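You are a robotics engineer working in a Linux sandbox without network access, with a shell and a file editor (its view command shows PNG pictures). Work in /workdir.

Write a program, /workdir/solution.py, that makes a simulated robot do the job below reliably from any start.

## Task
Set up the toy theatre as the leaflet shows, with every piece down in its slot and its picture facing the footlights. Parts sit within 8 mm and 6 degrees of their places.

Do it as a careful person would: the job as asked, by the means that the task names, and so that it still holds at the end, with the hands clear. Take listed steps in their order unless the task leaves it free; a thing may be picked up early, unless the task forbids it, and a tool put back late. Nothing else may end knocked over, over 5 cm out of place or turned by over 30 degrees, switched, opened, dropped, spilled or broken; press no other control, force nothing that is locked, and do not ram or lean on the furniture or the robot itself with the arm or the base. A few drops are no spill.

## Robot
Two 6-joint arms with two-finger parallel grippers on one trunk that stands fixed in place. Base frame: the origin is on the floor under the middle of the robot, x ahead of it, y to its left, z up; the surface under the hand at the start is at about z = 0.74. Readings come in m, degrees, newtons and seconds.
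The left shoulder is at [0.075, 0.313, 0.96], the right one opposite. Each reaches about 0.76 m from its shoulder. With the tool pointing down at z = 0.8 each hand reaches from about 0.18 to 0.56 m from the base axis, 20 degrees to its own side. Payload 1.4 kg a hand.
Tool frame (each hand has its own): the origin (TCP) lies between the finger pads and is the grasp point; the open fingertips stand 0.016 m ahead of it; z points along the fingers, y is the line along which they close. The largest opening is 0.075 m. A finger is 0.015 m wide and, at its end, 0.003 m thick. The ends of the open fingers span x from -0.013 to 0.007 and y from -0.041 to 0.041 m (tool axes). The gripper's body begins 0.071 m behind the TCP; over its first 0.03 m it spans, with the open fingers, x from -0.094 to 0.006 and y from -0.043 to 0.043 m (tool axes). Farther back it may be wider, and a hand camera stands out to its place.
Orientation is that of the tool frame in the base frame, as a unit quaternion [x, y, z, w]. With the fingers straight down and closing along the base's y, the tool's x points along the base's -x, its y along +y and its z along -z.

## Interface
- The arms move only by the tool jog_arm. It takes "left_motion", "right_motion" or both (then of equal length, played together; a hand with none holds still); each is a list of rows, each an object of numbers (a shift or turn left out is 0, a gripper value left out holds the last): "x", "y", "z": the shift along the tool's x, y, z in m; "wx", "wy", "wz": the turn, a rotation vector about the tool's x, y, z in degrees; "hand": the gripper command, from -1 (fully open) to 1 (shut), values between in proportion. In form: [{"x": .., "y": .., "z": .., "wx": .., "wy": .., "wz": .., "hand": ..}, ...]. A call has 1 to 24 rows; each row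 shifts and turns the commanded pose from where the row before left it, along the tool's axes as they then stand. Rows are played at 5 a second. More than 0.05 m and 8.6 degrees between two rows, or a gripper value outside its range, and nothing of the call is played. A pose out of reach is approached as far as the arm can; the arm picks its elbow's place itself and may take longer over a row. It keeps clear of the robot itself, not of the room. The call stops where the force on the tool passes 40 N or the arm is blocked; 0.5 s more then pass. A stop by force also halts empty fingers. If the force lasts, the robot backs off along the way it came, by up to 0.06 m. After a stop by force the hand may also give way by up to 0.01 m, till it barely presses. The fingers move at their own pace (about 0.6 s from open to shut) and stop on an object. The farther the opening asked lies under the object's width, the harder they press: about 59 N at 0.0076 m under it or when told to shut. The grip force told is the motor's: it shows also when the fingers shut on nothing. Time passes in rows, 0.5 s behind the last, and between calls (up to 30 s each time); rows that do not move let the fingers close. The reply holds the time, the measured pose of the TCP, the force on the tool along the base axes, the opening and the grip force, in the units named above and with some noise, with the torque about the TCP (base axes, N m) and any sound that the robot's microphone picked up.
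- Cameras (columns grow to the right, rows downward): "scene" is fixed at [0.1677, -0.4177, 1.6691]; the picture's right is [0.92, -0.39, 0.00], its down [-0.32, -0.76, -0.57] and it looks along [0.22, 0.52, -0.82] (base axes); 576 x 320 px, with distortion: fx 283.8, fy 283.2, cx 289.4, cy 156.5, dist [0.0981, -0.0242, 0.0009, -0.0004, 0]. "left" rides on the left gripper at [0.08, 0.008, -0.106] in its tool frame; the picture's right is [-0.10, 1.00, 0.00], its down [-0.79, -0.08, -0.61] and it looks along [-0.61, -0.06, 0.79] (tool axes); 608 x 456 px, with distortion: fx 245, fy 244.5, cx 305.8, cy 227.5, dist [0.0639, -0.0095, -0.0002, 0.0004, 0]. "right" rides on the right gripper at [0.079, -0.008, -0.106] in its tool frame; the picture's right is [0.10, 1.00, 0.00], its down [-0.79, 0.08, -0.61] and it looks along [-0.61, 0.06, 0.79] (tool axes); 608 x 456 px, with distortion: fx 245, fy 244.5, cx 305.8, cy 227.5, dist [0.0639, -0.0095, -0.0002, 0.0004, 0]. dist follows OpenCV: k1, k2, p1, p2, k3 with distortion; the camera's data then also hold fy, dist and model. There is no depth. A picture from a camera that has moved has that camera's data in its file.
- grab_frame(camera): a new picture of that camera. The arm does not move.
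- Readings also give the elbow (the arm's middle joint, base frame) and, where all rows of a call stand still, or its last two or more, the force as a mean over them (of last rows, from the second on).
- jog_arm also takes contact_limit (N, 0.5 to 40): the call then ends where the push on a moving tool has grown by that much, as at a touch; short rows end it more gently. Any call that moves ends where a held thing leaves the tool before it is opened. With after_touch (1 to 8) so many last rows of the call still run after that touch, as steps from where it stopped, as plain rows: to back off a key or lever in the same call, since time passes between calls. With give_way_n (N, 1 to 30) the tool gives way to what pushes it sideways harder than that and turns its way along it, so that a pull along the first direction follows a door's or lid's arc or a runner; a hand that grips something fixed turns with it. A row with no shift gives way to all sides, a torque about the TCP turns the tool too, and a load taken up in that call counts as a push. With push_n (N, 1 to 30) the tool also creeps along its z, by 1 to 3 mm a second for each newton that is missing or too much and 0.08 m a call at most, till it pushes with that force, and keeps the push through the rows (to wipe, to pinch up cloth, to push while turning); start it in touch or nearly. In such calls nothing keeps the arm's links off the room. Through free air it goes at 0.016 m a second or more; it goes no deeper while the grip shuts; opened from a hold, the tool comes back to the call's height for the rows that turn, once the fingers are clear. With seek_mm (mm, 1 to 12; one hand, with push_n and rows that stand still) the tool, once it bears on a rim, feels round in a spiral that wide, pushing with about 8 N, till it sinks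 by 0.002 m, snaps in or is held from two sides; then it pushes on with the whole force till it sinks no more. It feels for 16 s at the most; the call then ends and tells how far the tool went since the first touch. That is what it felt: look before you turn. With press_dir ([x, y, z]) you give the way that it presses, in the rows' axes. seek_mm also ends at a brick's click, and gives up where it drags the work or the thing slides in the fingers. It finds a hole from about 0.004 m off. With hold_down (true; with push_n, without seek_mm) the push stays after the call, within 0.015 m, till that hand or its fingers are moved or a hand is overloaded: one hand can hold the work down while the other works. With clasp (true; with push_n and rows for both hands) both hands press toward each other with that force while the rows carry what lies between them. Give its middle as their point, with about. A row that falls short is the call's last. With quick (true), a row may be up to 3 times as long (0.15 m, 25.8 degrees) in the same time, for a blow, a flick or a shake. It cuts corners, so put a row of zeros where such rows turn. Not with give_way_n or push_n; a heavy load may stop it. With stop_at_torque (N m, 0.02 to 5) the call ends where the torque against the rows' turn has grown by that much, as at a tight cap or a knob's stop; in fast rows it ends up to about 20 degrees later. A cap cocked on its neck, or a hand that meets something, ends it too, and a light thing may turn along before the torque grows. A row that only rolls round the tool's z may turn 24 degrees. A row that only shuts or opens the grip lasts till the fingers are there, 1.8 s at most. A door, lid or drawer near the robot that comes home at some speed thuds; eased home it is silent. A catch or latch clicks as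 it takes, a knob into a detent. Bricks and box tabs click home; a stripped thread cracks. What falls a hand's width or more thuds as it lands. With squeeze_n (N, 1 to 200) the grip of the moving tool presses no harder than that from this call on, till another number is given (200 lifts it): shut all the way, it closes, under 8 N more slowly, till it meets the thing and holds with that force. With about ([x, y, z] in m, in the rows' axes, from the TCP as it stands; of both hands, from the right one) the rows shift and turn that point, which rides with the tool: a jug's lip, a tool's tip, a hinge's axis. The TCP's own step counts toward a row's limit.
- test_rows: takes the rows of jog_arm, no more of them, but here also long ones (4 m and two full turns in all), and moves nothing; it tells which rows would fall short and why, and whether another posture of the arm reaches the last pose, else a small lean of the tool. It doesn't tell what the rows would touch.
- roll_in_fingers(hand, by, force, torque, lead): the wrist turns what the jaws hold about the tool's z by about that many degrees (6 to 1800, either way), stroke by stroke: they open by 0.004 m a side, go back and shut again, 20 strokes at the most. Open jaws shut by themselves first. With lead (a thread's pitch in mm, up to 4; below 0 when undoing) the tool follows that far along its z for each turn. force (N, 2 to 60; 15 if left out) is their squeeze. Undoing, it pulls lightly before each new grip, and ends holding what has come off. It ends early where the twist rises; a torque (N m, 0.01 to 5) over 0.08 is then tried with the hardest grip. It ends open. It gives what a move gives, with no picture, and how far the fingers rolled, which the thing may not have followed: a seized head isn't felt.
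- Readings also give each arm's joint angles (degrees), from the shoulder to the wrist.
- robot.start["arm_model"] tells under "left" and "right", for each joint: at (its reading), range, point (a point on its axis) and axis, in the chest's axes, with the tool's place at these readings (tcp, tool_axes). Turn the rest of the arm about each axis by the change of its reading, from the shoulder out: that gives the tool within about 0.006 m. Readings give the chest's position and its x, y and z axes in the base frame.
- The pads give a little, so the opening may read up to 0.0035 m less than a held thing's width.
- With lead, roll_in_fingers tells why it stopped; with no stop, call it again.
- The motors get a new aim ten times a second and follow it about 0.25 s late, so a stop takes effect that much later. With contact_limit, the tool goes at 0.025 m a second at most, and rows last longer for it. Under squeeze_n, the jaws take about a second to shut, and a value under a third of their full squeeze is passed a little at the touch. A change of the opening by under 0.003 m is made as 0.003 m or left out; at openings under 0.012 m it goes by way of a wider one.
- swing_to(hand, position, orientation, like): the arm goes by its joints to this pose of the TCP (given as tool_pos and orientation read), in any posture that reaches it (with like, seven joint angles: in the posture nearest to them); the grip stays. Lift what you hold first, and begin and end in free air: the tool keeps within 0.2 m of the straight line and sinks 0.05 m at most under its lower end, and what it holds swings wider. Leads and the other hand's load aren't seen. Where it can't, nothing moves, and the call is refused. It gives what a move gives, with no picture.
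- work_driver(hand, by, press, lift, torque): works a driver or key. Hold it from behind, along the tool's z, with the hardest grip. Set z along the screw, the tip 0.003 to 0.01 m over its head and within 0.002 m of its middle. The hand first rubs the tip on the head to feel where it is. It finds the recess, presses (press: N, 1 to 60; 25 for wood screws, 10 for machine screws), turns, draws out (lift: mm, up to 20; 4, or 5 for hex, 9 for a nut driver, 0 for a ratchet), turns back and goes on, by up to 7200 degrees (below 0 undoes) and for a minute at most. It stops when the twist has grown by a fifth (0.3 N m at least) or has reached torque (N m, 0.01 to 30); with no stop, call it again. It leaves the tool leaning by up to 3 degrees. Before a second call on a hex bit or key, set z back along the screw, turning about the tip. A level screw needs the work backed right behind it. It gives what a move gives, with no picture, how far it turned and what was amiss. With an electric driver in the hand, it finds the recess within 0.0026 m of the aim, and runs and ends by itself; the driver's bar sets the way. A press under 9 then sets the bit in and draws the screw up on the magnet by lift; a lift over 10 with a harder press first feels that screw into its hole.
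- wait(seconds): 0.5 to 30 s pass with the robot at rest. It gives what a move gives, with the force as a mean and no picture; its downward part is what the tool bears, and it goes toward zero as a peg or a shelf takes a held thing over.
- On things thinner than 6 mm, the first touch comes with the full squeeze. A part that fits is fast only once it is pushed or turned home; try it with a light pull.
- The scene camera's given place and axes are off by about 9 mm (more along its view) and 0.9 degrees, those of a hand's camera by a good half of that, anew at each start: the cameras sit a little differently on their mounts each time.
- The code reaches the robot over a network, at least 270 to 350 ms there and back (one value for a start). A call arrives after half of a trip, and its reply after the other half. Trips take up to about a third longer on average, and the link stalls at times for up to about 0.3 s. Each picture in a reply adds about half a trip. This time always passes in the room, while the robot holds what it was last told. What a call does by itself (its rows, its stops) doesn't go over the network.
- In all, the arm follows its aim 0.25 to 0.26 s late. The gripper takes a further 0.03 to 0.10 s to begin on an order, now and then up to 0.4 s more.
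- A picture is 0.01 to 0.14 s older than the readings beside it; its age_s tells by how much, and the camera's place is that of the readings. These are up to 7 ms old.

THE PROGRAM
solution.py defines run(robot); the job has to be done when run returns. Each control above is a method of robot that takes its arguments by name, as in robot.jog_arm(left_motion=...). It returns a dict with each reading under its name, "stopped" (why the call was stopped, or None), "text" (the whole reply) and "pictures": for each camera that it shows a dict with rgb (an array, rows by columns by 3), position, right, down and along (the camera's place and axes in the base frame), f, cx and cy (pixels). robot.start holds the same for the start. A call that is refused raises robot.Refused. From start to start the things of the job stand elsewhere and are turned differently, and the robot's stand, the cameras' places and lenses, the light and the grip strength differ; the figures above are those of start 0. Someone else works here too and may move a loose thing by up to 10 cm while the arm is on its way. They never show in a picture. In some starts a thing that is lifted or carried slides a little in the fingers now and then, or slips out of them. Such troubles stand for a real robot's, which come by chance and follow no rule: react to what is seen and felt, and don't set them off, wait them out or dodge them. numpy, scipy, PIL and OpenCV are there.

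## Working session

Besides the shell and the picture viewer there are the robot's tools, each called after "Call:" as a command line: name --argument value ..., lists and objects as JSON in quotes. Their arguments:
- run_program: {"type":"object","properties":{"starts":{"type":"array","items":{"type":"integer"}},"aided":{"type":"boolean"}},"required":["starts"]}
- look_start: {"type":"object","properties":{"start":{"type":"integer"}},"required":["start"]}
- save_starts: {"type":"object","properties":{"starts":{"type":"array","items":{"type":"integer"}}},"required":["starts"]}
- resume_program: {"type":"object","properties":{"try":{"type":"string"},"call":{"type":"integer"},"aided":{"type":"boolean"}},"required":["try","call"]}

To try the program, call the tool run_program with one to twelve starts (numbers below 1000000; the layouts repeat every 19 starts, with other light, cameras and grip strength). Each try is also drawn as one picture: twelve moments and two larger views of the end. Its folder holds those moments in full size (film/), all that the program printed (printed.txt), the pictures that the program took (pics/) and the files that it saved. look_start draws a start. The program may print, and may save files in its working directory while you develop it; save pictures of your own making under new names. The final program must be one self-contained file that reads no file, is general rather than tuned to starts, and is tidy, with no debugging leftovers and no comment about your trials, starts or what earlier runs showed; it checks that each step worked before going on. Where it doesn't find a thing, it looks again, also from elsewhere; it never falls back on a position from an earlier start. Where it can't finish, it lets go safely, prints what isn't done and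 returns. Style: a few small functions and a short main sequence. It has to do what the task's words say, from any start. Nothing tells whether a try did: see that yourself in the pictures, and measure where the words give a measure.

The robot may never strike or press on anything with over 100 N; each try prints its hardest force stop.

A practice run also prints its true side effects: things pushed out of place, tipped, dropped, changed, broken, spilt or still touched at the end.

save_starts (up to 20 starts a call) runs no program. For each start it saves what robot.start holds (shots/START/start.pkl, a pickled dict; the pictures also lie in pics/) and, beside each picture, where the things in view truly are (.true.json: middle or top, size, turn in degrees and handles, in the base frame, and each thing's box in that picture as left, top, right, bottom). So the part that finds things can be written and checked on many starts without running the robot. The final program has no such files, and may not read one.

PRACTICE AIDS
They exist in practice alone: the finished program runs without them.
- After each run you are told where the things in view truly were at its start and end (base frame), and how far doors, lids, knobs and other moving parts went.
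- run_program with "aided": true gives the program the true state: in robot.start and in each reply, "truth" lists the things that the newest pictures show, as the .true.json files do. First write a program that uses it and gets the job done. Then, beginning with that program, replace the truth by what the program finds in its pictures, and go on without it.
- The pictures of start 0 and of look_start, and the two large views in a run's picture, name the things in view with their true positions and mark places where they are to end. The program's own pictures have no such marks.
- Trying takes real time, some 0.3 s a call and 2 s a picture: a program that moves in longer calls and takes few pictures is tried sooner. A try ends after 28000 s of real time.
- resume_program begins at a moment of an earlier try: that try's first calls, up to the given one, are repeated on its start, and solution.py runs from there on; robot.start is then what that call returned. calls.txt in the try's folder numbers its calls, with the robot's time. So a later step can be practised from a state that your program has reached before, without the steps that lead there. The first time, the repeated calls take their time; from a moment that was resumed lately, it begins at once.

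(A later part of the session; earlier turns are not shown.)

View /workdir/tmp/m.jpg

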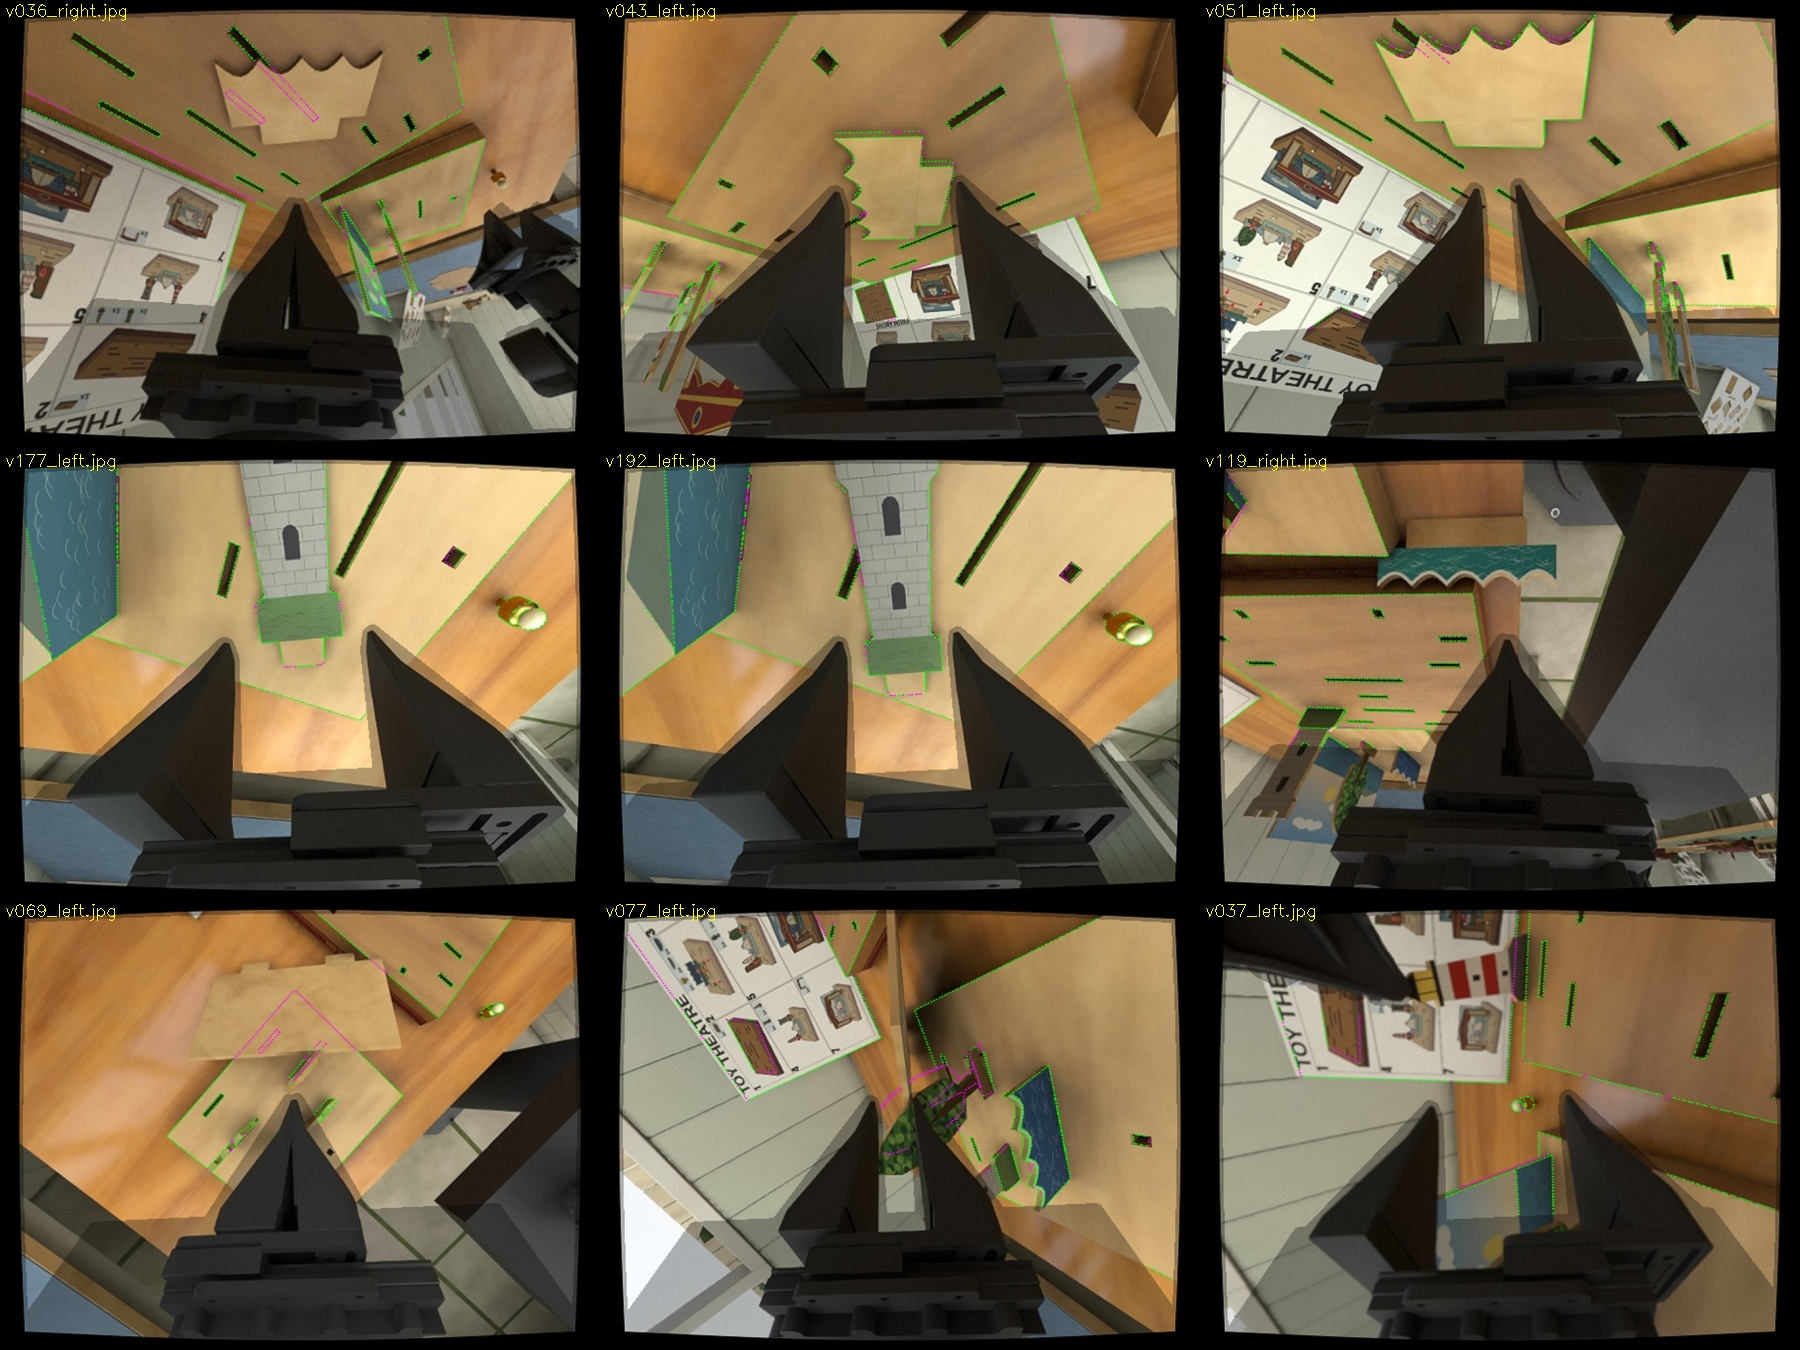

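```bash
cd /workdir && ls && wc -l src/* && ls runs | tail -30 && diff -rq src tmp/src_022
```

```text
an10.py
an3.py
an4.py
an5.py
an6.py
an7.py
an8.py
an9.py
ba_stage.py
base.py
build.py
camlib.py
core.py
dev.py
dev_an.py
exp1.py
exp2.py
exp3.py
exp4.py
exphead.py
explore1.py
explore2.py
explore3.py
fingers_fit.py
lg.py
m4.py
mock.py
mont.py
oracle.py
outl.py
pics
reach.py
replay.py
runlib.py
runs
shots
solution.py
src
start0
sub.py
summ.py
t_feas.py
t_fing.py
t_glob.py
t_leaf.py
t_vis1.py
tmp
truthlib.py
viz.py
    73 src/00_head.py
   256 src/10_things.py
   115 src/20_arm.py
   173 src/30_scene.py
   283 src/40_vision.py
   127 src/50_motion.py
   188 src/60_paths.py
   281 src/70_looking.py
   234 src/80_grips.py
   104 src/84_fallen.py
   103 src/85_finding.py
   346 src/90_actions.py
    92 src/99_main.py
  2375 total
020_start40
020_start41
020_start42
020_start43
021_start11
021_start13
021_start30
021_start32
021_start9
022_start44
022_start45
022_start46
022_start58
022_start61
023_start47
023_start48
023_start49
023_start50
023_start51
023_start52
023_start53
023_start54
024_start10
024_start11
024_start12
024_start14
024_start6
024_start7
024_start8
024_start9
Files src/20_arm.py and tmp/src_022/20_arm.py differ
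Files src/50_motion.py and tmp/src_022/50_motion.py differ
Files src/60_paths.py and tmp/src_022/60_paths.py differ
Files src/70_looking.py and tmp/src_022/70_looking.py differ
Files src/80_grips.py and tmp/src_022/80_grips.py differ
Files src/84_fallen.py and tmp/src_022/84_fallen.py differ
Files src/85_finding.py and tmp/src_022/85_finding.py differ
Files src/90_actions.py and tmp/src_022/90_actions.py differ
```

```bash
cd /workdir && cat src/00_head.py src/10_things.py | head -400
```

```text
"""Sets up the toy theatre: finds the boards, then seats every part in the order of the leaflet.

Lengths are in metres and angles in radians; only the drawings of the things are in millimetres.
"""
from contextlib import contextmanager, suppress
from functools import cached_property
from itertools import permutations, product
from types import SimpleNamespace

import cv2
import numpy as np
from scipy.spatial.distance import cdist
from scipy.spatial.transform import Rotation

MM = 0.001
DEG = np.pi / 180
UP = np.array([0.0, 0.0, 1.0])
RNG = np.random.default_rng(1)


# ---------------------------------------------------------------- poses

def rigid(shift=(0, 0, 0), turn=(0, 0, 0)):
    pose = np.eye(4)
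    pose[:3, :3] = cv2.Rodrigues(np.array(turn, float))[0]
    pose[:3, 3] = shift
    return pose


def inverse(pose):
    return np.linalg.inv(pose)


def carried(pose, points):
    return points @ pose[:3, :3].T + pose[:3, 3]


def twist_between(a, b):
    """Shift and turn from pose a to pose b, in the axes of a."""
    step = inverse(a) @ b
    return np.r_[step[:3, 3], Rotation.from_matrix(step[:3, :3]).as_rotvec()]


def adjoint(pose):
    """Takes a twist in the axes of the pose to the outer axes."""
    out = np.zeros((6, 6))
    out[:3, :3] = out[3:, 3:] = pose[:3, :3]
    out[:3, 3:] = np.cross(pose[:3, 3], pose[:3, :3].T).T
    return out


def carried_twists(twists, point):
    """How a point moves with each of the twists (columns)."""
    return twists[:3] + np.cross(twists[3:].T, point).T


def norm(vectors):
    return np.sqrt((vectors * vectors).sum(-1))


def unit(vectors):
    return vectors / np.maximum(norm(vectors), 1e-12)[..., None]


def spread(shift_mm, turn_deg):
    """Standard deviations of a twist."""
    return np.r_[np.ones(3) * MM * shift_mm, np.ones(3) * DEG * turn_deg]


def sliding(shift_mm, turn_deg):
    """The same for a thing that stays level."""
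    return spread([shift_mm, shift_mm, 0], [0, 0, turn_deg])


# ---------------------------------------------------------------- drawings of the things

COLOURS = dict(
    outside=(0, 0, 0), unknown=(0, 0, 0), table=(198, 130, 62), pine=(200, 160, 100), pine_side=(147, 105, 60), oak=(188, 140, 86),
    oak_side=(104, 60, 28), hole=(64, 40, 20), ply=(190, 148, 90), ply_rim=(199, 158, 97), finger=(45, 42, 40),
    brass=(140, 88, 18), brass_top=(170, 135, 45), bulb=(195, 180, 135), paper=(220, 210, 190),
    blue=(48, 68, 92), teal=(48, 94, 78), green=(73, 98, 42), olive=(102, 79, 37), brown=(130, 80, 38), bark=(73, 49, 23),
    grey=(134, 120, 96), slate=(74, 65, 49), black=(55, 37, 26), red=(133, 40, 31), gold=(176, 130, 52),
    white=(204, 190, 160), cream=(203, 180, 136), sea=(63, 89, 91), hill=(106, 110, 88), sun=(209, 173, 78),
    cloud=(212, 200, 173), haze=(187, 168, 132), mist=(159, 161, 144), air=(119, 143, 151))
BLENDING = ('haze', 'mist', 'air')
INK = {name: i for i, name in enumerate(COLOURS)}
PALETTE = np.array(list(COLOURS.values()), np.float32)
UNPAINTED = [INK[name] for name in ('table', 'pine', 'pine_side', 'oak', 'ply', 'ply_rim', 'brass', 'brass_top')]
TABLE_Z = 0.74
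TAB_DEPTH = 22
SLOT_WIDTH = 5.6


def box(left, right, low, high):
    return [(left, low), (right, low), (right, high), (left, high)]


def mirrored(half):
    return half + [(-x, y) for x, y in half[::-1] if x]


def oval(x, y, half_width, half_height):
    angles = np.arange(24) * np.pi / 12
    return list(zip(x + half_width * np.cos(angles), y + half_height * np.sin(angles)))


def waves(count, half_width, height):
    steps = np.arange(4 * count + 1)
    crest = zip(half_width * (1 - steps / (2 * count)), height - 8.5 * np.abs(np.sin(np.pi * steps / 4)))
    return [(half_width, 0), *crest, (-half_width, 0)]


def bands(*tops_and_inks):
    """Level stripes of paint, from the bottom up."""
    tops = [0, *tops_and_inks[::2]]
    return [(ink, box(-200, 200, low, high)) for low, high, ink in zip(tops, tops[1:], tops_and_inks[1::2])]


def along_lines(starts, ends, step=0.001):
    """Evenly spaced points on straight lines, and the direction of each."""
    counts = np.maximum(np.round(norm(ends - starts) / step).astype(int), 1)
    line = np.repeat(np.arange(len(starts)), counts)
    part = np.concatenate([(np.arange(n) + 0.5) / n for n in counts])
    return starts[line] + part[:, None] * (ends - starts)[line], unit(ends - starts)[line]


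def outside_both(a, b):
    """Distance from a corner, given the distances from its two square sides."""
    return np.hypot(np.maximum(a, 0), np.maximum(b, 0)) + np.minimum(np.maximum(a, b), 0)


class Shape:
    """An outline in x and y, drawn out along z from `back` to `front`, with paint on its front."""
    CELL = 0.25 * MM

    def __init__(self, outline, back, front, ground, rim, paint=()):
        self.outline = np.array(outline, float) * MM
        self.back, self.front, self.ground, self.rim = back * MM, front * MM, INK[ground], INK[rim]
        self.low = np.r_[self.outline.min(0), self.back]
        self.high = np.r_[self.outline.max(0), self.front]
        self.origin = self.low[:2] - 0.03
        self.picture = np.zeros(((self.high[:2] + 0.03 - self.origin) / self.CELL).astype(int)[::-1], np.uint8)
        self._fill(self.outline, self.ground)
        inside = (self.picture > 0).astype(np.uint8)
        patches = [np.array(patch, float) * MM for _, patch in paint]
        for (ink, _), patch in zip(paint, patches):
            self._fill(patch, INK[ink])
        self.picture *= inside
        self.middle = np.r_[self.origin + self.CELL * np.argwhere(inside).mean(0)[::-1], (self.back + self.front) / 2]
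        self.field = self.CELL * (cv2.distanceTransform(1 - inside, cv2.DIST_L2, 5) - cv2.distanceTransform(inside, cv2.DIST_L2, 5))
        self.edge_points, self.edge_ways = self._edges([patch for (ink, _), patch in zip(paint, patches) if ink not in BLENDING])

    def _fill(self, polygon, ink):
        cells = ((polygon - self.origin) / self.CELL - 0.5) * 16
        cv2.fillPoly(self.picture, [np.round(cells).astype(np.int32)], ink, shift=4)

    def _edges(self, patches):
        def at(polygon, z):
            return np.c_[polygon, np.full(len(polygon), z)]

        faces = [self.front] if self.front - self.back > 0.01 else [self.front, self.back]
        points, ways = along_lines(np.vstack([at(self.outline, z) for z in faces]), np.vstack([at(np.roll(self.outline, 1, 0), z) for z in faces]))
        for patch in patches:
            more, more_ways = along_lines(at(patch, self.front), at(np.roll(patch, 1, 0), self.front))
            keep = self.read(self.field, more) < -0.001
            points, ways = np.vstack([points, more[keep]]), np.vstack([ways, more_ways[keep]])
        _, first = np.unique(np.round(points / (0.2 * MM)), axis=0, return_index=True)
        first.sort()
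        return points[first], ways[first]

    def read(self, raster, points):
        cells = ((points[..., :2] - self.origin) / self.CELL).astype(int)
        return raster[np.clip(cells[..., 1], 0, raster.shape[0] - 1), np.clip(cells[..., 0], 0, raster.shape[1] - 1)]

    def distance(self, points):
        """How far points (own axes) are from the shape; below zero inside it."""
        near = np.clip(points[..., :2], self.origin, self.high[:2] + 0.03)
        aside = self.read(self.field, near) + 0.7 * norm(points[..., :2] - near)
        return outside_both(aside, np.maximum(points[..., 2] - self.front, self.back - points[..., 2]))

    def edges(self, eye):
        return self.edge_points, self.edge_ways

    def balls(self):
        ring = np.c_[self.outline, np.full(len(self.outline), (self.back + self.front) / 2)]
        points = along_lines(ring, np.roll(ring, 1, 0))[0][::9]
        return points, np.full(len(points), (self.front - self.back) / 2)

    def hit(self, eye, rays):
        """Where rays (own axes) first meet the shape: the multiple of each ray, and the ink there."""
        depth, ink = np.full(len(rays), np.inf), np.zeros(len(rays), int)
        rays = np.where(np.abs(rays) < 1e-9, 1e-9, rays)
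        a, b = (self.low - eye) / rays, (self.high - eye) / rays
        near = np.flatnonzero(np.maximum(np.minimum(a, b).max(1), 0) <= np.maximum(a, b).min(1))
        rays = rays[near]
        start = self.outline - eye[:2]
        side = np.roll(self.outline, 1, 0) - self.outline
        slant = rays[:, :1] * side[:, 1] - rays[:, 1:2] * side[:, 0] + 1e-15
        reach = (start[:, 0] * side[:, 1] - start[:, 1] * side[:, 0]) / slant
        part = (start[:, 0] * rays[:, 1:2] - start[:, 1] * rays[:, :1]) / slant
        z = eye[2] + reach * rays[:, 2:]
        to_rim = np.where((part >= 0) & (part <= 1) & (z >= self.back) & (z <= self.front) & (reach > 0), reach, np.inf).min(1)
        from_front = eye[2] > self.front
        to_face = ((self.front if from_front else self.back) - eye[2]) / rays[:, 2]
        face_ink = self.read(self.picture, eye + to_face[:, None] * rays)
        to_face[(face_ink == 0) | (to_face <= 0)] = np.inf
        depth[near] = np.minimum(to_rim, to_face)
        ink[near] = np.where(to_face < to_rim, face_ink if from_front else self.ground, self.rim)
        return depth, ink


class Lamp:
    """A footlight: a bulb on a barrel on a peg, all round the y axis."""
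    PEG, PEG_RADIUS, BARREL, RADIUS, BULB, BULB_RADIUS = np.array([14, 3, 12.3, 9, 19, 7]) * MM
    low, high = np.array([-RADIUS, -PEG, -RADIUS]), np.array([RADIUS, BULB + BULB_RADIUS, RADIUS])
    middle = np.array([0, BARREL / 2, 0])

    def distances(self, points):
        out, y = np.hypot(points[..., 0], points[..., 2]), points[..., 1]
        return np.array([outside_both(out - self.PEG_RADIUS, np.maximum(y, -self.PEG - y)),
                         outside_both(out - self.RADIUS, np.maximum(y - self.BARREL, -y)), np.hypot(out, y - self.BULB) - self.BULB_RADIUS])

    def distance(self, points):
        return self.distances(points).min(0)

    def balls(self):
        return np.outer([-11, -5, 6, 19], [0, MM, 0]), np.array([3, 3, 10, 7]) * MM

    def edges(self, eye):
        x, y, z = np.eye(3)
        side, angles = unit(np.cross(y, eye)), np.arange(25)[:, None] * np.pi / 12
        lines = [self.RADIUS * (np.cos(angles) * x + np.sin(angles) * z) + height * y for height in (0, self.BARREL)]
        lines += [self.BULB_RADIUS * (np.cos(angles) * side + np.sin(angles) * unit(np.cross(side, eye - self.BULB * y))) + self.BULB * y]
        lines += [sign * radius * side + np.outer([0, length], y) for sign in (-1, 1)
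                  for radius, length in ((self.RADIUS, self.BARREL), (self.PEG_RADIUS, 2 * MM - self.PEG))]
        return along_lines(np.vstack([line[:-1] for line in lines]), np.vstack([line[1:] for line in lines]))

    def hit(self, eye, rays):
        depth, ink = np.full(len(rays), np.inf), np.zeros(len(rays), int)
        near = np.flatnonzero((norm(np.cross(unit(rays), eye)) < 0.028) & (rays @ eye < 0))
        if len(near):
            ways, way = unit(rays[near]), np.full(len(near), norm(eye) - 0.028)
            for _ in range(24):
                points = eye + way[:, None] * ways
                distances = self.distances(points)
                way += distances.min(0)
            depth[near] = np.where(distances.min(0) < 0.1 * MM, way / norm(rays[near]), np.inf)
            ink[near] = np.select([distances.argmin(0) == 2, points[:, 1] > self.BARREL - 0.01 * MM], [INK['bulb'], INK['brass_top']], INK['brass'])
        return depth, ink


def cutout(figure, tabs, seat, stock, paint):
    """A piece of scenery. Tabs are (middle, length); seat is its place on the stage, stock its holder and place there."""
    outline = list(figure)
    for middle, length in tabs:
        tab = [(middle - x, y) for x, y in mirrored([(length / 2, 0), (length / 2, 4 - TAB_DEPTH), (length / 2 - 1.5, -TAB_DEPTH)])]
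        foot = [i for i in range(len(outline)) if outline[i - 1][1] == outline[i][1] == 0 and outline[i - 1][0] < middle < outline[i][0]]
        outline[foot[0]:foot[0]] = tab
    return SimpleNamespace(shape=Shape(outline, -2.5, 2.5, 'ply', 'ply_rim', paint), tabs=tabs, seat=seat, stock=stock)


ARCH = mirrored([(0, 133), (46, 139), (70, 127.5), (99, 118), (99, 0), (135, 0), (135, 170), (0, 194)])
CUTOUTS = {
    'teal wave': cutout(waves(5, 66, 29), [(0, 90)], (0, -8), ('right holder', 60, -30), bands(29, 'white') + [('teal', waves(5, 66, 26.2))]),
    'blue wave': cutout(waves(4, 58, 50), [(0, 70)], (0, 60), ('left holder', 0, -30), bands(50, 'white') + [('blue', waves(4, 58, 46.8))]),
    'ship': cutout([(30.5, 0), (45, 31), (33.5, 31), (20.5, 71), (7, 87), (7, 98), (-10.5, 98), (-10.5, 87), (-27, 71), (-35, 31), (-45, 31), (-35, 0)],
                   [(0, 36)], (5, 26), ('right holder', -70.6, -30),
                   bands(8, 'blue', 19.4, 'black', 25.2, 'gold', 31, 'black', 86.7, 'cream', 98, 'red')
                   + [('black', oval(x, 22.3, 1.7, 1.7)) for x in range(-28, 29, 8)]),
    'castle': cutout(mirrored([(27.5, 0), (26, 25), (19.5, 30), (19.5, 109), (23.5, 113), (23.5, 130), (12.5, 130), (12.5, 124), (5.5, 124), (5.5, 130)]),
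                     [(0, 30)], (88, 60), ('left holder', -60, 30),
                     bands(29.7, 'green', 130, 'grey') + [('black', box(-4, 4, y, y + 15)) for y in (50, 90)]),
    'lighthouse': cutout(mirrored([(27, 0), (24, 22), (16, 29.5), (12, 104), (13.7, 104), (13.7, 108), (9, 108), (9, 122), (0, 136)]),
                         [(0, 30)], (-88, 60), ('right holder', 60, 30),
                         bands(29.5, 'slate', 46, 'white', 62, 'red', 78, 'white', 94, 'red', 104, 'white', 108, 'black', 122, 'gold', 136, 'black')),
    'tree': cutout(mirrored([(26, 0), (24, 16), (7.5, 17.5), (6.5, 36), (24, 46), (28, 78), (25, 105), (17, 130), (0, 146)]),
                   [(0, 30)], (100, -36), ('left holder', 60, 30),
                   bands(16, 'olive', 146, 'green') + [('bark', mirrored([(8, 16), (7, 36), (0, 85)]))]),
    'cliff': cutout([(27, 0), (22, 28), (12.5, 55), (14, 80), (6.5, 105), (10, 128), (-1, 139), (-27, 142), (-27, 0)],
                    [(0, 30)], (-100, -36), ('right holder', -60, 30), bands(124.3, 'brown', 142, 'green')),
    'sky': cutout(mirrored([(115, 0), (115, 160)]), [(-60, 40), (60, 40)], (0, 96), ('left holder', 0, 90),
                  bands(51.5, 'sea', 90, 'haze', 125, 'mist', 160, 'air')
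                  + [('hill', [(-112, 51.5), (-14, 51.5), (-70, 70)]), ('sun', oval(35.5, 85, 14.3, 14.3))]
                  + [('cloud', oval(x, y, 35, 8)) for x, y in ((-59.5, 126.5), (-9.5, 106.5), (55.5, 136.5))]),
    'arch': cutout(ARCH, [(-116.3, 24), (116.3, 24)], (0, -72), ('right holder', 0, 90),
                   bands(194, 'gold') + [('red', mirrored([(0, 134.3), (46, 140.5), (70, 129), (100.5, 119.3), (100.5, 0), (136, 0), (136, 165.3), (0, 189)])),
                                         ('gold', box(-140, 140, 149.5, 156.5)), ('gold', oval(0, 172, 16, 11.3)), ('blue', oval(0, 172, 11, 7))]
                   + [patch for x in (-117, 117) for patch in (('cream', box(x - 12.5, x + 12.5, 17, 132)),
                                                               ('gold', box(x - 16.5, x + 16, 7, 17)), ('gold', box(x - 16.5, x + 16, 132, 141.5)))]),
}
LAMP, LAMPS, LAMP_SEATS, LAMP_STOCK = Lamp(), ('first footlight', 'second footlight'), [(-60, -100), (60, -100)], (0, -85)
HOLDERS = ('left holder', 'right holder')


def slots(cutouts_and_places):
    return [('hole', box(x + middle - (length + 1) / 2, x + middle + (length + 1) / 2, y - SLOT_WIDTH / 2, y + SLOT_WIDTH / 2))
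            for piece, (x, y) in cutouts_and_places for middle, length in piece.tabs]


def sockets(places):
    return [('hole', box(x - 3.9, x + 3.9, y - 3.9, y + 3.9)) for x, y in places]


def holder(name):
    stock = [(piece, piece.stock[1:]) for piece in CUTOUTS.values() if piece.stock[0] == name]
    return Shape(box(-137.5, 137.5, -110, 110), -32, 0, 'pine', 'pine_side', slots(stock) + sockets([LAMP_STOCK]))


BOARDS = {
    'stage': Shape(box(-140, 140, -117.5, 117.5), -48, 0, 'oak', 'oak_side',
                   slots((piece, piece.seat) for piece in CUTOUTS.values()) + sockets(LAMP_SEATS)),
    **{name: holder(name) for name in HOLDERS},
    'leaflet': Shape(box(-210, 210, 0, 300), -40, 0, 'paper', 'unknown',
                     [('brown', box(93, 176, 13, 84)), ('brown', [(-188, 214), (-93, 194), (-72, 240), (-165, 252)])]),
}
SHAPES = {**BOARDS, **{name: piece.shape for name, piece in CUTOUTS.items()}, **dict.fromkeys(LAMPS, LAMP)}
STAND = Shape(box(-200, 163, -435, 435), -65, 0, 'unknown', 'unknown'), rigid((0, 0, 0.86))
POLE = Shape(box(-130, 20, -60, 60), 0, 800, 'unknown', 'unknown'), rigid((0, 0, 0.86))


def board_pose(name, x, y, turn):
    place = rigid((x, y, TABLE_Z), (0, 0, turn))
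    return place @ (rigid(turn=(61.5 * DEG, 0, 0)) if name == 'leaflet' else rigid((0, 0, -BOARDS[name].back)))


def standing(x, y):
    """Pose, on a board, of a part that stands at (x, y) mm with its picture to the board's front."""
    return rigid((x * MM, y * MM, 0), (np.pi / 2, 0, 0))
```

```bash
cd /workdir && cat src/20_arm.py src/30_scene.py
```

```text
# ---------------------------------------------------------------- the arms
# Joint angles are counted so that both arms are alike: swing, shoulder, elbow, pitch, yaw and roll.

SIDES = {'left': 1, 'right': -1}
UPPER_ARM, FOREARM, FOREARM_KINK, WRIST = 0.264, 0.2522, 13.76 * DEG, 0.074
WRIST_TO_TCP = np.array([0.0444, 0, 0.1662])
JOINT_LOW = np.array([-110, -60, 28, -88, -84, -118]) * DEG
JOINT_HIGH = np.array([110, 118, 165, 88, 84, 118]) * DEG
OPEN = 0.075
LINK_BALLS, LINK_ROOM = 12, 0.015


def camera_mount(side):
    sign = SIDES[side]
    return rigid((0.0795, 0.0078 * sign, -0.1057), (0, 0, (90 + 5.59 * sign) * DEG)) @ rigid(turn=(-37.76 * DEG, 0, 0))


def finger_outlines(gap):
    """The two fingers as their own camera sees them, from the inner root round the tip to the outer root."""
    one = np.array([(-46, 2, -30.4), (-18.4, 0.4, 1.4), (-5.3, 0.3, 15.6), (4.5, 0.5, 16), (6.1, 2.7, 16.1), (5.9, 7.9, -11.5), (6.7, 23.1, -50.4)])
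    one = one * MM + [0, gap / 2, 0]
    return one, (one * [1, -1, 1])[::-1]


def shoulder(side):
    return np.array([0.06, 0.3 * SIDES[side], 0.96])


def arm_geometry(side, q):
    """Tool pose, and a point on and the direction of each joint's axis. Takes many postures at once."""
    def leaning(angle):
        return ahead * np.sin(angle)[..., None] + UP * np.cos(angle)[..., None]

    swing, lift, bend, pitch, yaw, roll = np.moveaxis(q, -1, 0)
    ahead = np.stack([np.cos(swing), np.sin(swing), 0 * swing], -1)
    across = np.cross(UP, ahead)
    root = shoulder(side) + 0 * ahead
    top = root + 0.02 * ahead
    elbow = top + UPPER_ARM * leaning(lift)
    wrist = elbow + FOREARM * leaning(lift + bend - FOREARM_KINK)
    link = leaning(lift + bend + pitch)
    centre = wrist + WRIST * link
    normal = np.cross(link, across)
    z = link * np.cos(yaw)[..., None] + across * np.sin(yaw)[..., None]
    x = -normal * np.cos(roll)[..., None] + np.cross(normal, z) * np.sin(roll)[..., None]
    pose = np.zeros(swing.shape + (4, 4))
    pose[..., :3, :] = np.stack([x, np.cross(z, x), z, centre + WRIST_TO_TCP[0] * x + WRIST_TO_TCP[2] * z], -1)
    pose[..., 3, 3] = 1
    return pose, np.stack([root, top, elbow, wrist, centre, centre], -2), np.stack([UP + 0 * x, across, across, across, normal, z], -2)


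def tool_pose(side, q):
    return arm_geometry(side, q)[0]


def joint_angles(side, pose):
    """The posture that brings the tool to a pose. Takes many poses at once."""
    x, y, z, tcp = np.moveaxis(pose[..., :3, :], -1, 0)
    centre = tcp - WRIST_TO_TCP[0] * x - WRIST_TO_TCP[2] * z - shoulder(side)
    swing = np.arctan2(centre[..., 1], centre[..., 0])
    ahead = np.stack([np.cos(swing), np.sin(swing), 0 * swing], -1)
    across = np.cross(UP, ahead)
    slope = np.arctan2((z * ahead).sum(-1), z[..., 2]) % (2 * np.pi)
    normal = np.cross(ahead * np.sin(slope)[..., None] + UP * np.cos(slope)[..., None], across)
    out = norm(centre[..., :2]) - 0.02 - WRIST * np.sin(slope)
    high = centre[..., 2] - WRIST * np.cos(slope)
    fold = np.arccos(np.clip((out ** 2 + high ** 2 - UPPER_ARM ** 2 - FOREARM ** 2) / (2 * UPPER_ARM * FOREARM), -1, 1))
    lift = np.arctan2(out, high) - np.arctan2(FOREARM * np.sin(fold), UPPER_ARM + FOREARM * np.cos(fold))
    bend = fold + FOREARM_KINK
    yaw = np.arcsin(np.clip((z * across).sum(-1), -1, 1))
    roll = np.arctan2((y * normal).sum(-1), -(x * normal).sum(-1))
    return np.stack([swing, lift, bend, slope - lift - bend, yaw, roll], -1)


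def joint_room(q):
    """How far a posture is from the nearest joint limit, or from having the wrist over the shoulder."""
    lift, bend, pitch = q[..., 1], q[..., 2], q[..., 3]
    out = 0.02 + UPPER_ARM * np.sin(lift) + FOREARM * np.sin(lift + bend - FOREARM_KINK) + WRIST * np.sin(lift + bend + pitch)
    return np.minimum(np.minimum(q - JOINT_LOW, JOINT_HIGH - q).min(-1), (out - 0.07) / 0.3)


def hand_balls(gap):
    """Balls (x, y, z, radius in the tool's axes) that fill the fingers, the gripper and its camera."""
    finger = [(13, 1.5, 3, (3.5, -0.5, -4.5)), (5, 2, 4, (3, -4, -10.5)), (-6, 3, 5, (2, -8, -19)), (-18, 5, 7, (0, -14, -27)),
              (-33, 8, 9.5, (-2, -20, -38)), (-52, 12, 13, (-6, -26, -46, -66))]
    balls = [(x, sign * (gap / 2 / MM + y), z, r) for z, y, r, xs in finger for x in xs for sign in (-1, 1)]
    balls += [(x, y, -82, 18) for x in (-9, -32, -56, -79) for y in (-34, 0, 34)]
    balls += [(-44, 0, z, 33) for z in (-110, -140, -170)]
    balls += [(x, 0, -122, 10) for x in (0, 20, 40, 60)] + [(92, 0, -120, 22)]
    return np.array(balls) * MM


def arm_balls(side, q, gap):
    """Centres (base axes) and radii of balls that fill the hand and the arm; the hand's come first."""
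    pose, joints, axes = arm_geometry(side, q)
    hand = hand_balls(gap)
    top, elbow, wrist, centre = (joints[..., i, :] for i in (1, 2, 3, 4))
    links = [(centre + 0.055 * axes[..., 4, :], 0.035), (centre + 0.08 * axes[..., 4, :], 0.035), (wrist, 0.042), (elbow, 0.05)]
    links += [(wrist + (elbow - wrist) * t, 0.038) for t in (0.2, 0.4, 0.6, 0.8)]
    links += [(elbow + (top - elbow) * t, 0.045) for t in (0.25, 0.5, 0.75, 1)]
    in_hand = hand[:, :3] @ np.swapaxes(pose[..., :3, :3], -1, -2) + pose[..., None, :3, 3]
    return np.concatenate([in_hand, np.stack([p for p, _ in links], -2)], -2), np.r_[hand[:, 3], [r for _, r in links]]


def read_posture(side, reading):
    sign, angles = SIDES[side], np.array(reading[side + '_joint angles'])
    pose = tool_pose(side, np.array([-sign * angles[0], angles[1], angles[3], angles[4], sign * (angles[5] - 90), -sign * angles[6]]) * DEG)
    pose[:3, 3] = reading[side + '_tool_pos']
    return joint_angles(side, pose)


def camera_pose(picture):
    return rigid(picture['position'], Rotation.from_matrix(np.c_[picture['right'], picture['down'], picture['along']]).as_rotvec())


# ---------------------------------------------------------------- what is known, and how well
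# One Kalman filter holds the errors of the arms, of the cameras' mounts and of every thing's pose.

class Frame:
    """A pose relative to a parent frame. Its six errors are part of the scene's state."""

    def __init__(self, scene, parent, local, deviation, shape=None, name=None):
        self.scene, self.parent, self.local, self.shape, self.name = scene, parent, local, shape, name
        self.part = scene.add(self, deviation)

    def pose(self):
        error = self.scene.error[self.part]
        own = self.local @ rigid(error[:3], error[3:])
        return own if self.parent is None else self.parent.pose() @ own

    def twists(self):
        """How the frame moves (twist in base axes) with each of the scene's errors."""
        out = np.zeros((6, len(self.scene.error))) if self.parent is None else self.parent.twists()
        out[:, self.part] = adjoint(self.pose())
        return out

    def absorb(self, error):
        self.local = self.local @ rigid(error[:3], error[3:])

    def doubt(self, deviation, axes=None):
        """Adds doubt along and about the frame's own axes, or those of another pose."""
        root = (np.eye(6) if axes is None else adjoint(inverse(self.pose()) @ axes)) * deviation
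        self.scene.covariance[self.part, self.part] += root @ root.T

    def may_have_slid(self, shift_mm, turn_deg):
        """Adds doubt about where the frame is on the table, and how it is turned."""
        self.doubt(sliding(shift_mm, turn_deg), rigid(self.pose()[:3, 3]))

    def put(self, parent, local, deviation):
        """Forgets the old pose and takes a new one."""
        self.parent, self.local = parent, local
        self.scene.covariance[self.part] = self.scene.covariance[:, self.part] = 0
        self.doubt(deviation)


class Linkage:
    """The true pose of a tool. The arm's foot and joints stand off their readings by fixed amounts and by some play."""
    OFFSET = np.array([0.6, 0.7, 0.7, 2.5, 1.5, 2.5]) * DEG
    PLAY = np.array([0.15, 0.15, 0.15, 0.25, 0.2, 0.2]) * DEG

    def __init__(self, scene, side, q):
        self.scene, self.side, self.q = scene, side, q
        self.foot = Frame(scene, None, np.eye(4), spread(np.array([14, 10, 4]), 0.2))
        self.part = scene.add(self, np.r_[self.OFFSET, self.PLAY])
        self.errors = np.zeros(12)
        scene.know(carried_twists(self.twists(), self.pose()[:3, 3]), np.zeros(3), 4 * MM)

    def offsets(self):
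        errors = self.errors + self.scene.error[self.part]
        return errors[:6] + errors[6:]

    def pose(self):
        return self.foot.pose() @ tool_pose(self.side, self.q + self.offsets())

    def twists(self):
        _, points, axes = arm_geometry(self.side, self.q + self.offsets())
        out = self.foot.twists()
        out[:, self.part] = np.tile(np.c_[np.cross(points, axes), axes].T, 2)
        return out

    def absorb(self, error):
        self.errors = self.errors + error

    def went_to(self, q):
        """The farther a joint goes, the less of its former play remains."""
        way = np.abs(q - self.q)
        kept = np.exp(-(way + 0.3 * way.max()) / (8 * DEG))
        fade = np.ones(len(self.scene.error))
        play = slice(self.part.start + 6, self.part.stop)
        fade[play] = kept
        self.scene.covariance *= np.outer(fade, fade)
        self.scene.covariance[play, play] += np.diag(self.PLAY ** 2 * (1 - kept ** 2))
        self.errors[6:] *= kept
        self.q = q


class Table:
    """The table stands square to the robot, with a wall behind it and one on its right. It is where pictures show most of its colour."""
    HALF, STEP = np.array([0.35, 0.65]), 0.02
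    XS, YS = np.arange(0.01, 1.1, STEP), np.arange(-0.89, 1, STEP)
    GRID = np.array(list(product(XS, YS, [TABLE_Z])))

    def __init__(self):
        self.middle, self.votes = np.array([0.5, 0.15]), np.zeros((len(self.XS), len(self.YS)))

    def learn(self, view):
        warmth = pick(view.tones, view.spots(self.GRID))[:, 0, 1:].sum(1)
        self.votes += (view.in_sight(self.GRID) * np.sign(warmth - 0.55)).reshape(self.votes.shape)
        xs, ys = np.arange(0.42, 0.63, 0.01), np.arange(0.2, -0.15, -0.01)
        rows, columns = (np.clip((half - np.abs(line - middles[:, None])) / self.STEP + 0.5, 0, 1)
                         for half, line, middles in zip(self.HALF, (self.XS, self.YS), (xs, ys)))
        self.middle = np.array(list(product(xs, ys)))[np.argmax(rows @ self.votes @ columns.T)]

    def beyond(self, points):
        """How far points are outside the table's edge; below zero within it."""
        return (np.abs(points[..., :2] - self.middle) - self.HALF).max(-1)

    def within_reach(self):
        """Which spots of the grid are places on the table that a hand may get to."""
        return (self.beyond(self.GRID) < -0.01) & (cdist(self.GRID, [shoulder(side) for side in SIDES]).min(1) < 0.68)

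    def room(self):
        """The lowest and the highest corner of the free space over the table."""
        return np.array([-0.2, self.middle[1] - self.HALF[1] - 0.085, TABLE_Z]), np.array([self.middle[0] + self.HALF[0], 0.85, 2])


class Scene:
    """All frames, and their joint uncertainty. `error` is a correction that is being tried and isn't absorbed yet."""

    def __init__(self):
        self.frames, self.things, self.table = [], {}, Table()
        self.error, self.covariance = np.zeros(0), np.zeros((0, 0))

    def add(self, frame, deviation):
        first = len(self.error)
        self.frames.append(frame)
        self.error = np.r_[self.error, 0 * deviation]
        self.covariance = np.pad(self.covariance, (0, len(deviation)))
        self.covariance[first:, first:] = np.diag(deviation ** 2)
        return slice(first, len(self.error))

    def place(self, name, shape, parent, local, deviation):
        if name in self.things:
            self.things[name].put(parent, local, deviation)
        else:
            self.things[name] = Frame(self, parent, local, deviation, shape, name)
        return self.things[name]

    def state(self):
        return [(frame, frame.parent, frame.local) for frame in self.things.values()], len(self.frames), self.covariance.copy()

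    def restore(self, state):
        """Takes back what was placed since the state was noted."""
        places, count, self.covariance = *state[:2], state[2].copy()
        self.things.clear()
        for frame, parent, local in places:
            self.things[frame.name], frame.parent, frame.local = frame, parent, local
        self.frames, self.error = self.frames[:count], np.zeros(len(self.covariance))

    def with_riders(self, thing):
        return [thing] + [other for other in self.things.values() if other.parent is thing]

    def solve(self, slopes, misses, weights):
        """The correction that fits these measurements, taken at the present one, and the covariance that goes with it."""
        weighted = slopes.T * weights
        covariance = np.linalg.solve(np.eye(len(self.error)) + self.covariance @ (weighted @ slopes), self.covariance)
        return covariance @ (weighted @ (misses + slopes @ self.error)), (covariance + covariance.T) / 2

    def accept(self, error, covariance):
        for frame in self.frames:
            frame.absorb(error[frame.part])
        self.error, self.covariance = 0 * error, covariance

    def know(self, slopes, misses, deviation):
        self.accept(*self.solve(slopes, misses, np.ones(len(misses)) / deviation ** 2))

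    def cast(self, eye, rays):
        """What rays (base axes) meet first: the multiple of each ray, and the ink there."""
        depth = (TABLE_Z - eye[2]) / np.minimum(rays[:, 2], -1e-6)
        ink = np.where(self.table.beyond(eye + depth[:, None] * rays) < 0, INK['table'], INK['unknown'])
        for shape, pose in [(thing.shape, thing.pose()) for thing in self.things.values()] + [STAND]:
            back = inverse(pose)
            its_depth, its_ink = shape.hit(carried(back, eye), rays @ back[:3, :3].T)
            ink = np.where(its_depth < depth, its_ink, ink)
            depth = np.minimum(its_depth, depth)
        return depth, ink
```

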